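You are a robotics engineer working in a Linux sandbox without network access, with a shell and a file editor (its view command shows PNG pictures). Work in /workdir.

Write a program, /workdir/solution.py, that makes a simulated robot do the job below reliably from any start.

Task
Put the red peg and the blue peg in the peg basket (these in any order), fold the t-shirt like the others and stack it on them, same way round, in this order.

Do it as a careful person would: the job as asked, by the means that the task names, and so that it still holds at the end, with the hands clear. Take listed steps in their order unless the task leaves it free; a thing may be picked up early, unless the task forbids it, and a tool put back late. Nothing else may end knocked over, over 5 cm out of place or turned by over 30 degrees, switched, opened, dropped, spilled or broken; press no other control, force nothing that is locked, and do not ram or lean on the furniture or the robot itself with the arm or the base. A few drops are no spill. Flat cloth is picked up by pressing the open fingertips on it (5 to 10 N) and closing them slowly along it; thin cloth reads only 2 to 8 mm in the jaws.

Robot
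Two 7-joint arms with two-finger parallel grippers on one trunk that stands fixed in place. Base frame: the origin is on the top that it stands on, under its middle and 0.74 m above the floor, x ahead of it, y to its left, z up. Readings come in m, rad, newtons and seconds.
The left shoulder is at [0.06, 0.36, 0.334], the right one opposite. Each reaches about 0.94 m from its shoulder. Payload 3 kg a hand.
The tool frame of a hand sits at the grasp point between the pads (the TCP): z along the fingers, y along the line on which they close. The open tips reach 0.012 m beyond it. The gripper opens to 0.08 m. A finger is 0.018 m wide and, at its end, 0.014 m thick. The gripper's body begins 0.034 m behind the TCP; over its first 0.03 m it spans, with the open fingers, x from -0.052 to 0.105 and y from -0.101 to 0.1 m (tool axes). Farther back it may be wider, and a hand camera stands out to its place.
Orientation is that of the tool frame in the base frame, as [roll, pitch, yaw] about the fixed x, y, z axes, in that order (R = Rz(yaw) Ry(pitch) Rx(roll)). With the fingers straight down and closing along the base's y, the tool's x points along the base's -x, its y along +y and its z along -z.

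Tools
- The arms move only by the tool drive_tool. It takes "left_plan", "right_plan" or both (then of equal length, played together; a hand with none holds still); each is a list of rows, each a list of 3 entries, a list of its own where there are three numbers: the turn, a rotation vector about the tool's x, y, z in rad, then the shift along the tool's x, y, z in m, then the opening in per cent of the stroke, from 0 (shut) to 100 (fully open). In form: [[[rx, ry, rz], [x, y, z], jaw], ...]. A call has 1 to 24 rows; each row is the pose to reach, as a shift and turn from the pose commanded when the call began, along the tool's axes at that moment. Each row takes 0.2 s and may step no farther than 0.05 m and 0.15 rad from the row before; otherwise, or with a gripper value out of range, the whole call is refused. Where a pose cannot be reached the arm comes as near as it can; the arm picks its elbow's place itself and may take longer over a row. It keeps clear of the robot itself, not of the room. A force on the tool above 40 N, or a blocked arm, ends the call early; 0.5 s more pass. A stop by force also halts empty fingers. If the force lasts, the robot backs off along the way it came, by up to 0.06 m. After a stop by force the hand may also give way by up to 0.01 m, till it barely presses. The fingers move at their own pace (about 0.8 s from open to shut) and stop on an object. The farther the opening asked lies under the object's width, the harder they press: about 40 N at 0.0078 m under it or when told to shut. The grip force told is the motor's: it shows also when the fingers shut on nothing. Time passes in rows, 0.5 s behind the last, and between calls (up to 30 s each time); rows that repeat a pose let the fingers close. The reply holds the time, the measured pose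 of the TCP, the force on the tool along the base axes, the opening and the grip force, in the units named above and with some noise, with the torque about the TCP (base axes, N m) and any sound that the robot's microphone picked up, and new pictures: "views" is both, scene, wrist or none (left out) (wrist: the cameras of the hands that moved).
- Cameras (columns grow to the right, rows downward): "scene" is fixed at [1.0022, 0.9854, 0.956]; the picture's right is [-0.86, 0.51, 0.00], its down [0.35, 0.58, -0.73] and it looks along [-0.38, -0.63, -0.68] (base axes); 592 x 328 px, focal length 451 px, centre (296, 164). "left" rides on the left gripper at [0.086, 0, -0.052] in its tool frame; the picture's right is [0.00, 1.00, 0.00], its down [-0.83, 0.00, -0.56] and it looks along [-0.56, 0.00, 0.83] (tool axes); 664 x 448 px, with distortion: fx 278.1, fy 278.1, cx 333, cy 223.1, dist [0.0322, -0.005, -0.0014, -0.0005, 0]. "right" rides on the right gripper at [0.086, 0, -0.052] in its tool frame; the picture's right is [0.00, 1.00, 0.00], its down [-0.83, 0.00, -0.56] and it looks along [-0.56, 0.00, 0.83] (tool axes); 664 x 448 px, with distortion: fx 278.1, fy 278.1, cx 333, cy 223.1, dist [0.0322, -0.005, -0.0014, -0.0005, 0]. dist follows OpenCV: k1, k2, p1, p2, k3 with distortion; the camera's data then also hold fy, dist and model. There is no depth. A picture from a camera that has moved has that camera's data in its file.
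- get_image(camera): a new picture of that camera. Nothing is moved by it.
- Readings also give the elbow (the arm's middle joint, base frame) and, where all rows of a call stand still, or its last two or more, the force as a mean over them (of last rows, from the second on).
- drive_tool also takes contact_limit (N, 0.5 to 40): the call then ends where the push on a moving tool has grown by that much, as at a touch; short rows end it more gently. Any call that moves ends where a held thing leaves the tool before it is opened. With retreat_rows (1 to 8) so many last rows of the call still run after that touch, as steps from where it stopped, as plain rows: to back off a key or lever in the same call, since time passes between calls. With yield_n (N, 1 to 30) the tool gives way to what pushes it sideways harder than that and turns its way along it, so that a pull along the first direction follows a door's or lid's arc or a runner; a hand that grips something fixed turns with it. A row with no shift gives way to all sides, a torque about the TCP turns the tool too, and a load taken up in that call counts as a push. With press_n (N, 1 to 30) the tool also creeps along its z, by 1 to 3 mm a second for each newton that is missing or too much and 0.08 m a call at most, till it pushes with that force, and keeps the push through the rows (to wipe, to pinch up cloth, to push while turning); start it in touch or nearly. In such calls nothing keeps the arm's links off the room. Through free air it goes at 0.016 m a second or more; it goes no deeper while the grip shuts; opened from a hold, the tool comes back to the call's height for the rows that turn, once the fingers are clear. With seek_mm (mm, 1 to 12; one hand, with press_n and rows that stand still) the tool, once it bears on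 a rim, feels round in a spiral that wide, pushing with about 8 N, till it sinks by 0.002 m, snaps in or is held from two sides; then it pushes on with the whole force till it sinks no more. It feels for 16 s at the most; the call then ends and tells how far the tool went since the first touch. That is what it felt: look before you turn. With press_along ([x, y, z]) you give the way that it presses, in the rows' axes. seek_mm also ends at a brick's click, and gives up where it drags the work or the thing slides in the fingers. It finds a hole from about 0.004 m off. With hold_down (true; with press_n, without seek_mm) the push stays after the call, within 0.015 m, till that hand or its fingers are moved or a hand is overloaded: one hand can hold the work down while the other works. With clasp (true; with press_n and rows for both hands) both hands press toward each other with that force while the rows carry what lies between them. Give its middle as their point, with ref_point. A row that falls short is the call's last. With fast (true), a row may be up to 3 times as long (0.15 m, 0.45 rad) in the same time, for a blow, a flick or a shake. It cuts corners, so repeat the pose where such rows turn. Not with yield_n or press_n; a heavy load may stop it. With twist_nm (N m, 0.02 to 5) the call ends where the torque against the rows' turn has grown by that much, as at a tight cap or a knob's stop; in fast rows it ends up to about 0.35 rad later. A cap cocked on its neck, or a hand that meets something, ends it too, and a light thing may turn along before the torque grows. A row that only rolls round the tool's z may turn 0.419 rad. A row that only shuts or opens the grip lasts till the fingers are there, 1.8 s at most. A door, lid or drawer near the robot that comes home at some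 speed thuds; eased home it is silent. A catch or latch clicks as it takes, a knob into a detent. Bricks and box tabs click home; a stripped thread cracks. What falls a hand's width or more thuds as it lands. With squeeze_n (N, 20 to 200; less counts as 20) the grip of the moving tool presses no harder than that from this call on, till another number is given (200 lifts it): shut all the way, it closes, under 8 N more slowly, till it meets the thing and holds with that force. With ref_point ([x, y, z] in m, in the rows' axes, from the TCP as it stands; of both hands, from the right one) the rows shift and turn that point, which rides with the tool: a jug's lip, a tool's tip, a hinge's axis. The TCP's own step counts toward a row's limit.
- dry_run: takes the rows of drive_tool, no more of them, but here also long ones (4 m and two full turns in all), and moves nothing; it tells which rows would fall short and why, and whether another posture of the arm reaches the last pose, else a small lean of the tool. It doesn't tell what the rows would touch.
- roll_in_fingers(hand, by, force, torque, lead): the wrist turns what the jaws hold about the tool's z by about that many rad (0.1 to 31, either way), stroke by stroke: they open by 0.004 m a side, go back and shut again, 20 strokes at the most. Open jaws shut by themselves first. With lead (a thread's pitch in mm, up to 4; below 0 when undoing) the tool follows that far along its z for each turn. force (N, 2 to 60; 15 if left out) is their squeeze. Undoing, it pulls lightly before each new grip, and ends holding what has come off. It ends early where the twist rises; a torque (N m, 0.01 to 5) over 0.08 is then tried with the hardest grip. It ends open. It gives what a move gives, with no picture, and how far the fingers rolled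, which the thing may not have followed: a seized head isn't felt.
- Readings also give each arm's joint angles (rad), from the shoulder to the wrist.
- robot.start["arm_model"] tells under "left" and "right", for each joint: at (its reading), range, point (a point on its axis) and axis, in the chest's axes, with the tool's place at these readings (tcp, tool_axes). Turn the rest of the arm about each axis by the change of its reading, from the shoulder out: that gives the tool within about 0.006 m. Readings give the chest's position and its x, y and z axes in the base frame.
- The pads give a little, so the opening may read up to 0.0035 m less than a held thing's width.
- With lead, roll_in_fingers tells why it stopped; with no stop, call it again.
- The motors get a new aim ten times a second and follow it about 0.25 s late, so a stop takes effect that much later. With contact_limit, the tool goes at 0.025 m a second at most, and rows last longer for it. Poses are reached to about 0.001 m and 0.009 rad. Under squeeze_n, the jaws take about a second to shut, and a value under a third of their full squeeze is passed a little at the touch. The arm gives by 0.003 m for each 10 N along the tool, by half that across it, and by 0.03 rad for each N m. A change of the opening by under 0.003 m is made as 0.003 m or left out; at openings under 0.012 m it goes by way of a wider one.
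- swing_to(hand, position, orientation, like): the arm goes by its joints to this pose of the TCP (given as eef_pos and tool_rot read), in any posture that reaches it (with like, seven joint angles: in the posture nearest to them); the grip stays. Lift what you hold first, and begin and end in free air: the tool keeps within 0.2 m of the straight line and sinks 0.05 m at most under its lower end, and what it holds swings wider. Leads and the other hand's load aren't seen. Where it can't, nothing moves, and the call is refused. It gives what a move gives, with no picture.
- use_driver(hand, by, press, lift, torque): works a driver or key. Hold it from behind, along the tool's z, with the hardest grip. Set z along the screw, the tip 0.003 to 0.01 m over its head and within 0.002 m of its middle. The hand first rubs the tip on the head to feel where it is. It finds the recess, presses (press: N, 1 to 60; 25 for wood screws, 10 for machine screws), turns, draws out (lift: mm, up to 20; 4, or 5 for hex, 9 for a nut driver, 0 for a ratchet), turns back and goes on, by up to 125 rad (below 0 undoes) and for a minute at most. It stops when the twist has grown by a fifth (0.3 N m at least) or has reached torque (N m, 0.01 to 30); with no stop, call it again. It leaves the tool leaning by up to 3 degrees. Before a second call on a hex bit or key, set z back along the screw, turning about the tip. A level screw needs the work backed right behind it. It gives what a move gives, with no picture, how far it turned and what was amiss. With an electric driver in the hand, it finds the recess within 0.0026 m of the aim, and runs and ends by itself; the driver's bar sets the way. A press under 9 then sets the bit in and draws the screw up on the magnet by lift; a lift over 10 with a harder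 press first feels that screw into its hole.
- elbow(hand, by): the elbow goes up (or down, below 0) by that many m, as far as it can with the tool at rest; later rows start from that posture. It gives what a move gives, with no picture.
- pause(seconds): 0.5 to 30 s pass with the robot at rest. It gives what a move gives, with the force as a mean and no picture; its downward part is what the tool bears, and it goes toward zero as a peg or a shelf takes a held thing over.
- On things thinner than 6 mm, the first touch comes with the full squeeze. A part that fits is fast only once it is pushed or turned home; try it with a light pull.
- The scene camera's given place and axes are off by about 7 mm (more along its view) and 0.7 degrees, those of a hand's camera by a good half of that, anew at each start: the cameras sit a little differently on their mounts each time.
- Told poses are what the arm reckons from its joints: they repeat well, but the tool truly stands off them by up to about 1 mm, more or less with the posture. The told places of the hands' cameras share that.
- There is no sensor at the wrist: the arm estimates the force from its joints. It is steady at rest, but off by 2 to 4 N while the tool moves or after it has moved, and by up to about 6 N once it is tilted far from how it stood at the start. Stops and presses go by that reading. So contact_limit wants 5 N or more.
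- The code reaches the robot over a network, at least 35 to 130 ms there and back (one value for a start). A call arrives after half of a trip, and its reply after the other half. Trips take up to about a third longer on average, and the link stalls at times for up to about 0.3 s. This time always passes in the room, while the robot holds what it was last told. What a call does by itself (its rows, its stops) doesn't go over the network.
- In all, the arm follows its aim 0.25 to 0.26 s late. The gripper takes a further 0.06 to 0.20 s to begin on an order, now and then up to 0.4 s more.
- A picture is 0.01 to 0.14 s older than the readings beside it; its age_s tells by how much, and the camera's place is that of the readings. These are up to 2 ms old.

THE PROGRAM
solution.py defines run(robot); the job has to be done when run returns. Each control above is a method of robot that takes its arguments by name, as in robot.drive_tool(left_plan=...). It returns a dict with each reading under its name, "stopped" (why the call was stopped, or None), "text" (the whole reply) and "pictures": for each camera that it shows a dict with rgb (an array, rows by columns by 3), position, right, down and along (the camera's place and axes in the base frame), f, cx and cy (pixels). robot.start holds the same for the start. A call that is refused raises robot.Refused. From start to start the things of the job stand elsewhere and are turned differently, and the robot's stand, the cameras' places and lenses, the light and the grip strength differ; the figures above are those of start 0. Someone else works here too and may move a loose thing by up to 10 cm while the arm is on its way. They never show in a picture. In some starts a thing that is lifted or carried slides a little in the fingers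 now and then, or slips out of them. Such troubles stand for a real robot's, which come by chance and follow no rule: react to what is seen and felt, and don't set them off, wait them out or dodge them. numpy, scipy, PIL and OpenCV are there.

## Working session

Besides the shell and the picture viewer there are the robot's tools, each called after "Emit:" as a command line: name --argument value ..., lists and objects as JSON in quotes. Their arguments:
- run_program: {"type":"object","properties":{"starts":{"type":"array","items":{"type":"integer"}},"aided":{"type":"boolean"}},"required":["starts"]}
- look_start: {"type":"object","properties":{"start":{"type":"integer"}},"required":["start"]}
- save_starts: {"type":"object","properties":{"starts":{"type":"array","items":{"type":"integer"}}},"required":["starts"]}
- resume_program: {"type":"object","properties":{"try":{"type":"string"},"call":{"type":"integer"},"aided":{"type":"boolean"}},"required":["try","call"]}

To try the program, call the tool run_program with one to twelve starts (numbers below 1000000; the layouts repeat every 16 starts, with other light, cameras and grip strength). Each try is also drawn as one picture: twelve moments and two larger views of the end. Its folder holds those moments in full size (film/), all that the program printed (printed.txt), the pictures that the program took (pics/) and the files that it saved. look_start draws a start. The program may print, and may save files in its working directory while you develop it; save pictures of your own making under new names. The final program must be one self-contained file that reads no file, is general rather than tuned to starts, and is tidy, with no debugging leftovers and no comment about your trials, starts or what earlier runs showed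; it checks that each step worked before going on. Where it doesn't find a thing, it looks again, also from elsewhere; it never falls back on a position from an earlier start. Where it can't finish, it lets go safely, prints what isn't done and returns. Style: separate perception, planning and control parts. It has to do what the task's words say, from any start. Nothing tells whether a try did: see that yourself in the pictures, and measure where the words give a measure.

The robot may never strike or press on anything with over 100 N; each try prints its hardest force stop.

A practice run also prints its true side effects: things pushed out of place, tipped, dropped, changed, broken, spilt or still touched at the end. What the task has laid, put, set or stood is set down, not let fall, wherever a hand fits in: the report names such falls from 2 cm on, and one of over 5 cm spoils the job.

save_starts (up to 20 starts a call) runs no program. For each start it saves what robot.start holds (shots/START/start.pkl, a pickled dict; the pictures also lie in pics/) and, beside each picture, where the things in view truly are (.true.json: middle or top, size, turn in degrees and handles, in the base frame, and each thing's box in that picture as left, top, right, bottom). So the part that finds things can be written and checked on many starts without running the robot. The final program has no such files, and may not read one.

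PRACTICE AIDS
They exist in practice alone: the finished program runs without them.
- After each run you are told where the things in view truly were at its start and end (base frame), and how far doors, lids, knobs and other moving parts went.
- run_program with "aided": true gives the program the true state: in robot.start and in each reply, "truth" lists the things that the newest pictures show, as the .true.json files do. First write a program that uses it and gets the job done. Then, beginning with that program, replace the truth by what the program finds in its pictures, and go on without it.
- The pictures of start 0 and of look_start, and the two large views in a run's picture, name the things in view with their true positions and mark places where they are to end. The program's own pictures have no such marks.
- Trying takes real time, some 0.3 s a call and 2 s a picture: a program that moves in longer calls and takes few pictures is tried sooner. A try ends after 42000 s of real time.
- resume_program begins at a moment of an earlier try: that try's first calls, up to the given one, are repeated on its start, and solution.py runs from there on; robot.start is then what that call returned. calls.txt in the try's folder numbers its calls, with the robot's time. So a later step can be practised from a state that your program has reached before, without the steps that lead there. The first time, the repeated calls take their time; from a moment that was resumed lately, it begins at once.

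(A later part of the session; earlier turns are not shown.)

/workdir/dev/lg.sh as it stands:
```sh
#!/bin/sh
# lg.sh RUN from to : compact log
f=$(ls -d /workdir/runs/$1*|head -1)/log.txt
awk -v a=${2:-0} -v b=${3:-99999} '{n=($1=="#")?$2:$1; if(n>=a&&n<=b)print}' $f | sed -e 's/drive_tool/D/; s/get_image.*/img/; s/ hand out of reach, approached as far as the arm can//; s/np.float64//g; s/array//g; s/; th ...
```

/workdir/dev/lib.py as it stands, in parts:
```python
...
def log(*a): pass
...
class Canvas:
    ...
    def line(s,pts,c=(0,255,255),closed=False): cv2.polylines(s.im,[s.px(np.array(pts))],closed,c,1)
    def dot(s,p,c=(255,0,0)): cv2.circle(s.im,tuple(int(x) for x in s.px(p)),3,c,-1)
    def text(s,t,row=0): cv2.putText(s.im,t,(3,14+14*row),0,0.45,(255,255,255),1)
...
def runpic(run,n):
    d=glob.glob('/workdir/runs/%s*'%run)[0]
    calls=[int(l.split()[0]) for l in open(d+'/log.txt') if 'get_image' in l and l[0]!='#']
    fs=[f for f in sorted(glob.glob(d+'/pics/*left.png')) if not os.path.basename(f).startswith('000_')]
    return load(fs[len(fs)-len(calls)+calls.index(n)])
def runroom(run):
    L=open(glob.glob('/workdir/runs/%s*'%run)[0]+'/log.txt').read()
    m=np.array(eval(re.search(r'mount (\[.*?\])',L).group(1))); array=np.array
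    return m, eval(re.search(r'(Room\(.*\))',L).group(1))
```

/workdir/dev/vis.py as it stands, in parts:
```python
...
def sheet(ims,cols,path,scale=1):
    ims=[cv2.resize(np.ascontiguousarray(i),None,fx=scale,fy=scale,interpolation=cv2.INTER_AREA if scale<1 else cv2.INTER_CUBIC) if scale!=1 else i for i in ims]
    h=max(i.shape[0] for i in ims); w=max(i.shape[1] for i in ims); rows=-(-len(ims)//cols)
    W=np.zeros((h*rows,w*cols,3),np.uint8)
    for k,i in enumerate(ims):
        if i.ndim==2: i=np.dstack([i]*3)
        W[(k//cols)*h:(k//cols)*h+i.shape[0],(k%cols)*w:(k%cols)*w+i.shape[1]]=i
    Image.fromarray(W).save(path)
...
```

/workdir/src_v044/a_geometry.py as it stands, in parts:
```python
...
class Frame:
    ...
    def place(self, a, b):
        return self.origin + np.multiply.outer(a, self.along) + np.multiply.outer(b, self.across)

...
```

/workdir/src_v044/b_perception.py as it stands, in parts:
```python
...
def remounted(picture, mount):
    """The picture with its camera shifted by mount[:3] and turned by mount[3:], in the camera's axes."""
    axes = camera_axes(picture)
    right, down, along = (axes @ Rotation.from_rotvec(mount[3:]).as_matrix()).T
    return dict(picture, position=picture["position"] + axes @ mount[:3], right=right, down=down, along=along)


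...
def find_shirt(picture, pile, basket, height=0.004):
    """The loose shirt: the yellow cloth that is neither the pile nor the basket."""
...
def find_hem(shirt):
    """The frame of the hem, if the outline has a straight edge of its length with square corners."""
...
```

View /workdir/view/a.png

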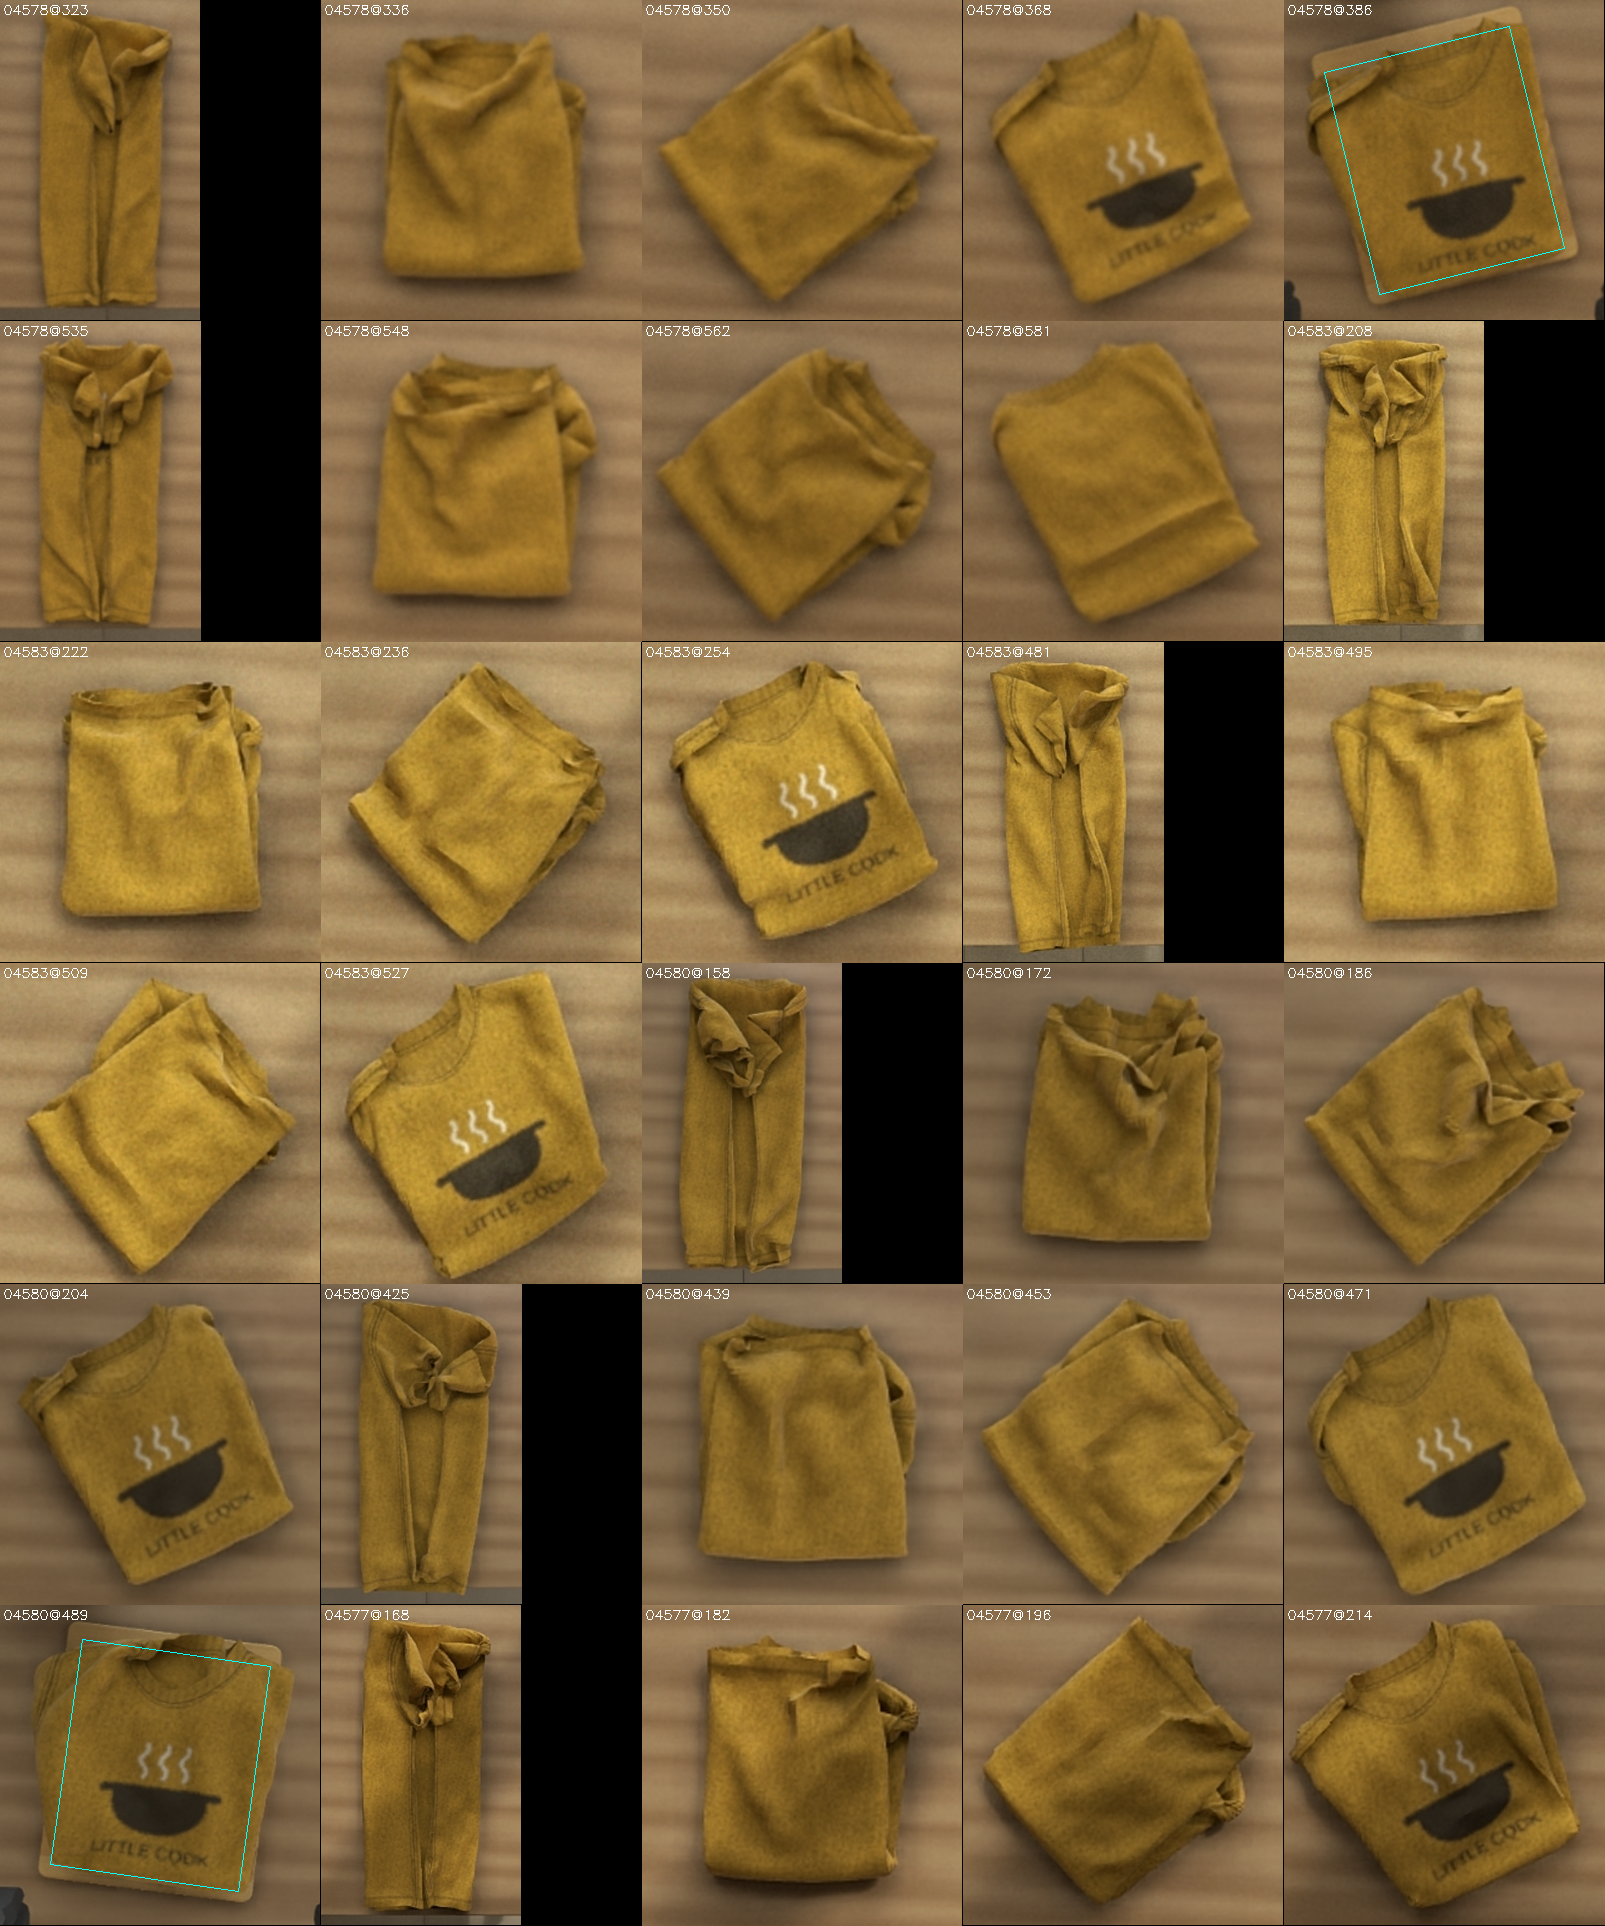

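```bash
cd /workdir; ls dev runs | tr '\n' ' '
```

```text
dev: base.py ctl.py e1.py e2.py e3.py e4.py e5.py e6.py e7.py e8.py ends.py fs.py kin.py km.py last.py lay.py lg.sh lib.py log.py mc.py mk.sh mock.py pics.py pinches.py r1.py r2.py r3.py r4.py r4b.py r5.py r6.py reach.py rooms.py rooms_.py seq.py sm.sh stk.py strip.py tops.py var.py vis.py w1.py zs.py  runs: 002_start6 003_start6 004_start6 005_start6 006_start10 006_start3 006_start6 006_start9 007_start10 008_start16 008_start17 008_start18 008_start19 008_start20 008_start21 008_start23 008_start24 008_start25 008_start27 008_start28 008_start29 009_start1 009_start2 009_start5 009_start8 010_start10 011_start10 012_start32 012_start33 012_start37 012_start41 013_start35 013_start36 013_start43 013_start44 014_start3 014_start4 014_start9 015_start43 016_start44 017_start43 018_start44 019_start10 020_start43 021_start44 022_start10 023_start10 024_start10 025_start10 026_start10 027_start10 028_start43 029_start48 029_start52 029_start54 029_start58 030_start10 031_start10 032_start62 032_start63 032_start67 032_start74 033_start58 034_start10 035_start58 036_start58 037_start58 038_start58 039_start58 040_start10 041_start10 042_start58 043_start58 044_start10 045_start77 045_start78 045_start80 045_start83 
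```

```bash
cd /workdir && sh dev/lg.sh 045_start83 254 270 260; echo; sh dev/lg.sh 045_start80 204 217 260; echo;  sh dev/lg.sh 045_start80 145 153 230; cat dev/lib.py
```

```text
254 img
# 254 face up
# 254 size 0.248 0.209 0.186 -0.03
255 D t=534.0 l:[0.593,-0.369,0.048] y-2.73 o40.0 F[0,0,-1] q[-0.3,0.9,0.7,1.6,-0.3,0.9,-1.5] r:[0.453,-0.428,0.046] y0.42 o39.8 F[2,2,-1] q[0.5,1.0,0.2,1.2,-0.3,1.3,-0.5]
256 D t=535.1 l:[0.591,-0.367,0.029] y-2.73 o40.0 F[1,2,1] q[-0.3,1.0,0.6,1.6,-0.3,0.9,-1.5] r:[0.453,-0.428,0.029] y0.42 o39.8 F[2,2,-2] q[0.5,1.1,0.2,1.2,-0.3,1.3,-0.5]
257 D t=535.9 l:[0.591,-0.367,0.023] y-2.72 o40.0 F[1,2,-1] q[-0.3,1.0,0.7,1.6,-0.4,0.9,-1.5] r:[0.454,-0.429,0.025] y0.42 o39.8 F[2,2,0] q[0.5,1.1,0.2,1.1,-0.3,1.3,-0.5]
258 D t=536.9 l:[0.591,-0.368,0.02] y-2.73 o40.0 F[0,2,0] q[-0.3,1.0,0.7,1.6,-0.4,0.9,-1.5] r:[0.453,-0.428,0.019] y0.42 o39.8 F[2,2,-1] q[0.5,1.1,0.2,1.2,-0.3,1.3,-0.5]
259 D t=537.7 l:[0.592,-0.368,0.018] y-2.73 o39.6 F[-1,2,7] q[-0.3,1.0,0.7,1.6,-0.4,0.9,-1.5] r:[0.454,-0.428,0.019] y0.42 o40.0 F[2,2,3] q[0.5,1.1,0.2,1.2,-0.3,1.3,-0.5]
260 D t=538.9 l:[0.592,-0.368,0.018] y-2.73 o5.9 F[0,2,5] q[-0.3,1.0,0.7,1.6,-0.4,0.9,-1.5] r:[0.456,-0.427,0.02] y0.42 o3.5 F[1,3,3] q[0.5,1.1,0.2,1.2,-0.3,1.3,-0.5]
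# 260 lay [0.135 0.4  ] 0.228 [0.14, 0.28, 0.56, 0.72, 0.78, 0.78, 0.72]
261 D t=543.4 l:[0.448,-0.25,0.328] y-2.72 o5.9 F[1,2,-2] q[-1.7,0.4,2.1,2.3,0.0,1.0,-1.5] r:[0.312,-0.31,0.327] y0.41 o3.5 F[2,3,-2] q[0.3,-0.1,0.4,2.2,0.0,1.1,-0.5]
262 D t=547.5 l:[0.185,-0.165,0.329] y-3.57 o5.5 F[1,0,0] q[-1.3,0.5,2.3,2.4,0.1,1.2,-1.7] r:[0.042,-0.115,0.331] y-0.43 o3.3 F[0,3,-2] q[0.7,-1.0,0.5,2.9,0.9,1.3,0.3]
263 D t=549.3 l:[0.182,-0.17,0.271] y-3.57 o5.5 F[1,1,0] q[-1.1,0.2,2.0,2.4,0.3,1.3,-2.0] r:[0.043,-0.113,0.27] y-0.43 o3.3 F[0,2,-1] q[0.7,-0.8,0.5,2.9,1.0,1.2,0.2]
264 D t=551.7 l:[0.141,-0.249,0.19] y-3.57 o5.5 F[-1,1,0] q[-1.4,-0.5,2.1,2.1,1.2,1.7,-2.7] r:[-0.001,-0.202,0.191] y-0.43 o3.3 F[3,3,-3] q[0.5,-0.4,0.3,2.9,0.7,1.3,-0.1]
265 D t=553.5 l:[0.104,-0.327,0.132] y-3.57 o5.5 F[-1,1,-3] q[-1.6,-0.9,2.3,1.7,1.2,1.8,-2.5] r:[-0.041,-0.28,0.122] y-0.43 o3.3 F[3,5,-2] q[0.3,-0.1,0.2,3.0,0.5,1.2,-0.3] | left: row 6 (row 6: the arm would meet the other arm; short by 0.016 m and 0.087 rad)
266 D t=554.3 l:[0.102,-0.329,0.129] y-3.57 o5.5 F[-2,1,0] q[-1.6,-0.9,2.3,1.7,1.2,1.8,-2.5] r:[-0.041,-0.279,0.122] y-0.43 o3.3 F[4,5,-2] q[0.3,-0.1,0.2,3.0,0.5,1.2,-0.3] | left: row 1 (row 1: the arm would meet the other arm; short by 0.012 m and 0.07 rad)
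267 D t=555.1 l:[0.102,-0.329,0.129] y-3.57 o5.5 F[-2,1,0] q[-1.6,-0.9,2.3,1.7,1.2,1.8,-2.5] r:[-0.041,-0.279,0.122] y-0.43 o3.3 F[4,5,-2] q[0.3,-0.1,0.2,3.0,0.5,1.2,-0.3] | left: row 1 (row 1: the arm would meet the other arm; short by 0.012 m and 0.07 rad)
# 267 setback a hand fell short of its goal
268 D t=556.3 l:[0.103,-0.329,0.129] y-3.57 o5.5 F[-1,2,0] q[-1.6,-0.9,2.3,1.7,1.2,1.8,-2.5] r:[-0.041,-0.279,0.121] y-0.43 o40.3 F[0,5,-3] q[0.3,-0.1,0.2,3.0,0.5,1.2,-0.3]
269 D t=557.1 l:[0.103,-0.329,0.129] y-3.57 o5.5 F[-1,1,0] q[-1.6,-0.9,2.3,1.7,1.2,1.8,-2.5] r:[-0.041,-0.279,0.121] y-0.43 o40.3 F[0,5,-3] q[0.3,-0.1,0.2,3.0,0.5,1.2,-0.3] | right: row 1 (row 1: the arm would meet the other arm; short by 0.039 m and 0.0 rad)
270 D t=557.9 l:[0.103,-0.329,0.129] y-3.57 o5.5 F[-1,1,0] q[-1.6,-0.9,2.3,1.7,1.2,1.8,-2.5] r:[-0.041,-0.279,0.121] y-0.43 o40.3 F[0,5,-3] q[0.3,-0.1,0.2,3.0,0.5,1.2,-0.3] | right: row 1 (row 1: the arm would meet the other arm; short by 0.039 m and 0.0 rad)

204 img
# 204 face up
# 204 size 0.243 0.206 0.181 0.0
205 D t=411.0 l:[0.582,-0.358,0.046] y-2.69 o40.0 F[0,1,0] q[-0.3,0.9,0.7,1.7,-0.3,0.9,-1.5] r:[0.446,-0.426,0.049] y0.45 o39.8 F[1,0,3] q[0.4,1.0,0.3,1.3,-0.3,1.3,-0.5]
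206 D t=412.2 l:[0.583,-0.36,0.029] y-2.68 o40.0 F[-1,-1,-1] q[-0.3,0.9,0.6,1.7,-0.3,0.8,-1.5] r:[0.445,-0.427,0.028] y0.45 o39.8 F[2,0,3] q[0.4,1.0,0.3,1.2,-0.3,1.3,-0.5]
207 D t=413.0 l:[0.584,-0.358,0.024] y-2.68 o40.0 F[-1,0,0] q[-0.3,0.9,0.6,1.7,-0.3,0.8,-1.5] r:[0.444,-0.427,0.024] y0.46 o39.8 F[2,1,2] q[0.4,1.0,0.3,1.2,-0.3,1.3,-0.5]
208 D t=413.8 l:[0.583,-0.359,0.02] y-2.69 o40.0 F[-1,1,0] q[-0.3,1.0,0.6,1.7,-0.3,0.8,-1.5] r:[0.446,-0.426,0.021] y0.45 o40.0 F[2,0,4] q[0.4,1.0,0.2,1.2,-0.3,1.3,-0.5]
209 D t=414.6 l:[0.583,-0.359,0.018] y-2.68 o39.8 F[-2,-1,3] q[-0.3,1.0,0.6,1.7,-0.3,0.8,-1.5] r:[0.445,-0.426,0.019] y0.45 o40.0 F[1,1,7] q[0.4,1.0,0.2,1.2,-0.3,1.3,-0.5]
210 D t=415.8 l:[0.584,-0.359,0.019] y-2.68 o5.7 F[0,1,3] q[-0.3,1.0,0.6,1.7,-0.3,0.8,-1.5] r:[0.446,-0.426,0.021] y0.45 o5.7 F[-1,0,10] q[0.4,1.0,0.2,1.2,-0.3,1.3,-0.5]
# 210 lay [0.135 0.4  ] 0.23 [0.14, 0.14, 0.24, 0.32, 0.34, 0.3, 0.2]
211 D t=420.1 l:[0.448,-0.245,0.328] y-2.69 o5.7 F[1,0,-1] q[-0.8,-0.4,1.1,2.3,0.8,1.3,-2.0] r:[0.31,-0.315,0.325] y0.46 o5.2 F[2,0,-1] q[0.3,-0.1,0.5,2.2,0.0,1.0,-0.5]
212 D t=423.9 l:[0.205,-0.141,0.329] y-3.27 o5.2 F[0,0,-1] q[-0.3,-0.7,0.9,2.4,0.8,1.7,-2.2] r:[0.051,-0.13,0.331] y-0.12 o4.9 F[3,2,0] q[0.6,-0.9,0.4,2.8,0.8,1.3,-0.0]
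213 D t=425.7 l:[0.204,-0.149,0.27] y-3.27 o5.2 F[-1,-1,1] q[-0.5,-0.5,1.2,2.4,0.8,1.6,-2.2] r:[0.052,-0.129,0.27] y-0.13 o4.9 F[1,0,2] q[0.6,-0.8,0.5,2.9,0.9,1.2,-0.1]
214 D t=428.1 l:[0.194,-0.235,0.191] y-3.26 o4.9 F[-1,0,-1] q[-1.0,-0.3,1.8,2.4,1.0,1.2,-2.4] r:[0.039,-0.227,0.191] y-0.12 o4.9 F[2,2,2] q[0.4,-0.5,0.4,2.9,0.7,1.1,-0.4]
215 D t=431.7 l:[0.182,-0.313,0.133] y-3.27 o4.9 F[1,0,-1] q[-1.8,-0.4,2.6,2.1,0.8,1.1,-2.1] r:[0.03,-0.302,0.132] y-0.13 o4.9 F[1,0,2] q[0.5,-0.3,0.0,3.0,0.5,0.9,-0.5] STOP stopped in row 7 (left hand): the arm was blocked (arm near the other arm)
216 D t=432.8 l:[0.184,-0.316,0.131] y-3.27 o4.9 F[-1,-1,-1] q[-1.8,-0.5,2.6,2.0,0.8,1.1,-2.1] r:[0.03,-0.304,0.131] y-0.13 o4.9 F[1,0,0] q[0.5,-0.3,0.0,3.0,0.5,0.9,-0.5] STOP stopped in row 3 (left hand): the arm was blocked (arm near the other arm)
217 D t=433.9 l:[0.184,-0.316,0.131] y-3.27 o4.9 F[0,-1,-1] q[-1.8,-0.5,2.6,2.0,0.8,1.1,-2.1] r:[0.03,-0.304,0.131] y-0.12 o4.9 F[2,0,0] q[0.5,-0.3,0.0,3.0,0.5,0.9,-0.5] STOP stopped in row 3 (left hand): the arm was blocked (arm near the other arm)
# 217 setback stopped in row 3 (left hand): the arm was blocked (arm near the other arm)

145 img
# 145 edges [0.084, 0.097, 0.096]
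# 145 edges [0.169, 0.168, 0.218]
# 145 side -1 left cuff [ 0.326 -0.218] ((-1.61), ([-0.01, -0.15]))
# 145 side -1 right corner [ 0.03  -0.169] ((1.54), ([-0.06,  0.  ]))
146 D t=292.4 l:[0.26,-0.117,0.045] y-1.60 o27.6 F[0,0,0] q[0.5,0.3,0.1,2.7,-1.7,-0.0,1.5] r:[0.299,-0.419,0.043] y1.53 o27.6 F[-1,1,2] q[0.2,0.5,0.4,2.2,-0.4,0.5,-1.5]
147 D t=293.6 l:[0.259,-0.12,0.025] y-1.60 o27.6 F[-1,1,0] q[0.5,0.4,0.1,2.6,-1.9,0.0,1.7] r:[0.298,-0.418,0.026] y1.53 o27.6 F[0,0,3] q[0.2,0.6,0.3,2.2,-0.4,0.5,-1.5]
148 D t=294.4 l:[0.259,-0.12,0.02] y-1.61 o27.6 F[-1,2,1] q[0.4,0.4,0.2,2.6,-2.0,0.0,1.8] r:[0.298,-0.419,0.02] y1.53 o27.6 F[0,0,2] q[0.2,0.6,0.3,2.2,-0.4,0.5,-1.4]
149 D t=295.2 l:[0.259,-0.12,0.017] y-1.60 o27.6 F[-1,2,1] q[0.4,0.4,0.2,2.6,-2.0,0.1,1.8] r:[0.297,-0.419,0.017] y1.53 o27.6 F[-1,0,2] q[0.2,0.6,0.3,2.2,-0.4,0.5,-1.4]
150 D t=296.0 l:[0.26,-0.12,0.015] y-1.61 o27.3 F[-3,2,24] q[0.4,0.4,0.2,2.6,-2.0,0.1,1.8] r:[0.3,-0.418,0.015] y1.53 o26.8 F[-2,-2,12] q[0.2,0.6,0.3,2.2,-0.5,0.4,-1.4]
151 D t=298.1 l:[0.261,-0.12,0.016] y-1.60 o2.6 F[0,1,9] q[0.4,0.4,0.2,2.6,-2.0,0.1,1.7] r:[0.3,-0.418,0.015] y1.54 o2.3 F[0,0,3] q[0.2,0.6,0.3,2.2,-0.4,0.5,-1.5] STOP stopped in row 1 (left hand): the force on the tool passed its
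152 D t=299.0 l:[0.261,-0.12,0.016] y-1.61 o2.6 F[-1,2,8] q[0.4,0.4,0.2,2.6,-2.0,0.1,1.7] r:[0.3,-0.418,0.015] y1.54 o2.3 F[0,0,2] q[0.2,0.6,0.3,2.2,-0.4,0.5,-1.5]
153 D t=302.0 l:[0.48,-0.148,0.025] y-1.61 o2.6 F[-1,1,2] q[-0.3,0.4,0.3,2.6,-1.2,0.0,0.3] r:[0.448,-0.429,0.026] y1.53 o2.3 F[1,0,1] q[0.3,0.9,0.3,1.6,-0.4,0.8,-1.5]
import sys,glob,os,time; sys.path.insert(0,'/workdir/dev')
import vis; from vis import load,sheet,topuv,json
from PIL import Image
def log(*a): pass
exec(''.join(open(f).read() for f in sorted(glob.glob('/workdir/src/[abc]_*.py'))))
def lefts(run): return [x for x in sorted(glob.glob(f'/workdir/runs/{run}/pics/*left.png')) if not os.path.basename(x).startswith('000_')]
def truth(s):
    T={}
    for f in glob.glob(f'/workdir/shots/{s%16}/pics/*.true.json'):
        for t in json.load(open(f))['things']:
            if 'centre' in t and (t['name'] not in T or t['centre'][2]>T[t['name']]['centre'][2]): T[t['name']]=dict(t,uv=(BASE_TO_TABLE@t['centre'])[:2])
    return T
class Canvas:
    def __init__(s,pic,box=(0.1,0.86,-0.52,0.18),res=0.002,z=0.004):
        s.box,s.res=box,res; s.im=topuv(pic,*box,res=res,z=z,grid=False)
    def px(s,p): p=np.asarray(p); return np.stack([(p[...,0]-s.box[0])/s.res,(s.box[3]-p[...,1])/s.res],-1).round().astype(np.int32)
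    def line(s,pts,c=(0,255,255),closed=False): cv2.polylines(s.im,[s.px(np.array(pts))],closed,c,1)
    def dot(s,p,c=(255,0,0)): cv2.circle(s.im,tuple(int(x) for x in s.px(p)),3,c,-1)
    def text(s,t,row=0): cv2.putText(s.im,t,(3,14+14*row),0,0.45,(255,255,255),1)
import re
def runpic(run,n):
    d=glob.glob('/workdir/runs/%s*'%run)[0]
    calls=[int(l.split()[0]) for l in open(d+'/log.txt') if 'get_image' in l and l[0]!='#']
    fs=[f for f in sorted(glob.glob(d+'/pics/*left.png')) if not os.path.basename(f).startswith('000_')]
    return load(fs[len(fs)-len(calls)+calls.index(n)])
def runroom(run):
    L=open(glob.glob('/workdir/runs/%s*'%run)[0]+'/log.txt').read()
    m=np.array(eval(re.search(r'mount (\[.*?\])',L).group(1))); array=np.array
    return m, eval(re.search(r'(Room\(.*\))',L).group(1))
```

```bash
cd /workdir && cat > dev/sf.py <<'E'
exec(open('/workdir/dev/lib.py').read())
out=[]
for r in sys.argv[1:]:
  m,room=runroom(r); L=open(glob.glob('/workdir/runs/%s*'%r)[0]+'/log.txt').read()
  ns=sorted({int(n) for n in re.findall(r'# (\d+) edges',L)}); flats={int(n) for n in re.findall(r'# (\d+) flat',L)}
  for n in ns:
    p=remounted(runpic(r,n),m); sh=find_shirt(p,room.pile,room.basket)
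    if n in flats:
        hem=find_hem(sh)
        while len(out)%4: out.append(np.zeros_like(out[0]))
    o=hem.place(0.33,0); c=Canvas(p,box=(o[0]-0.26,o[0]+0.26,o[1]-0.16,o[1]+0.16),res=0.0013,z=0.004)
    for b in (-0.09,0.09): c.line([hem.place(0.0,b),hem.place(0.48,b)])
    for a,b in re.findall(r'# %d side \S+ \w+ cuff \[\s*(\S+)\s+(\S+?)\s*\]'%n,L): c.dot(hem.place(float(a),float(b)))
    c.text(f'{r[:3]+r[9:]}@{n}'); out.append(c.im)
sheet(out,4,'/workdir/view/a.png')
E
python3 dev/sf.py 045_start78 045_start83 045_start80 045_start77
```

```text
(no output)
```

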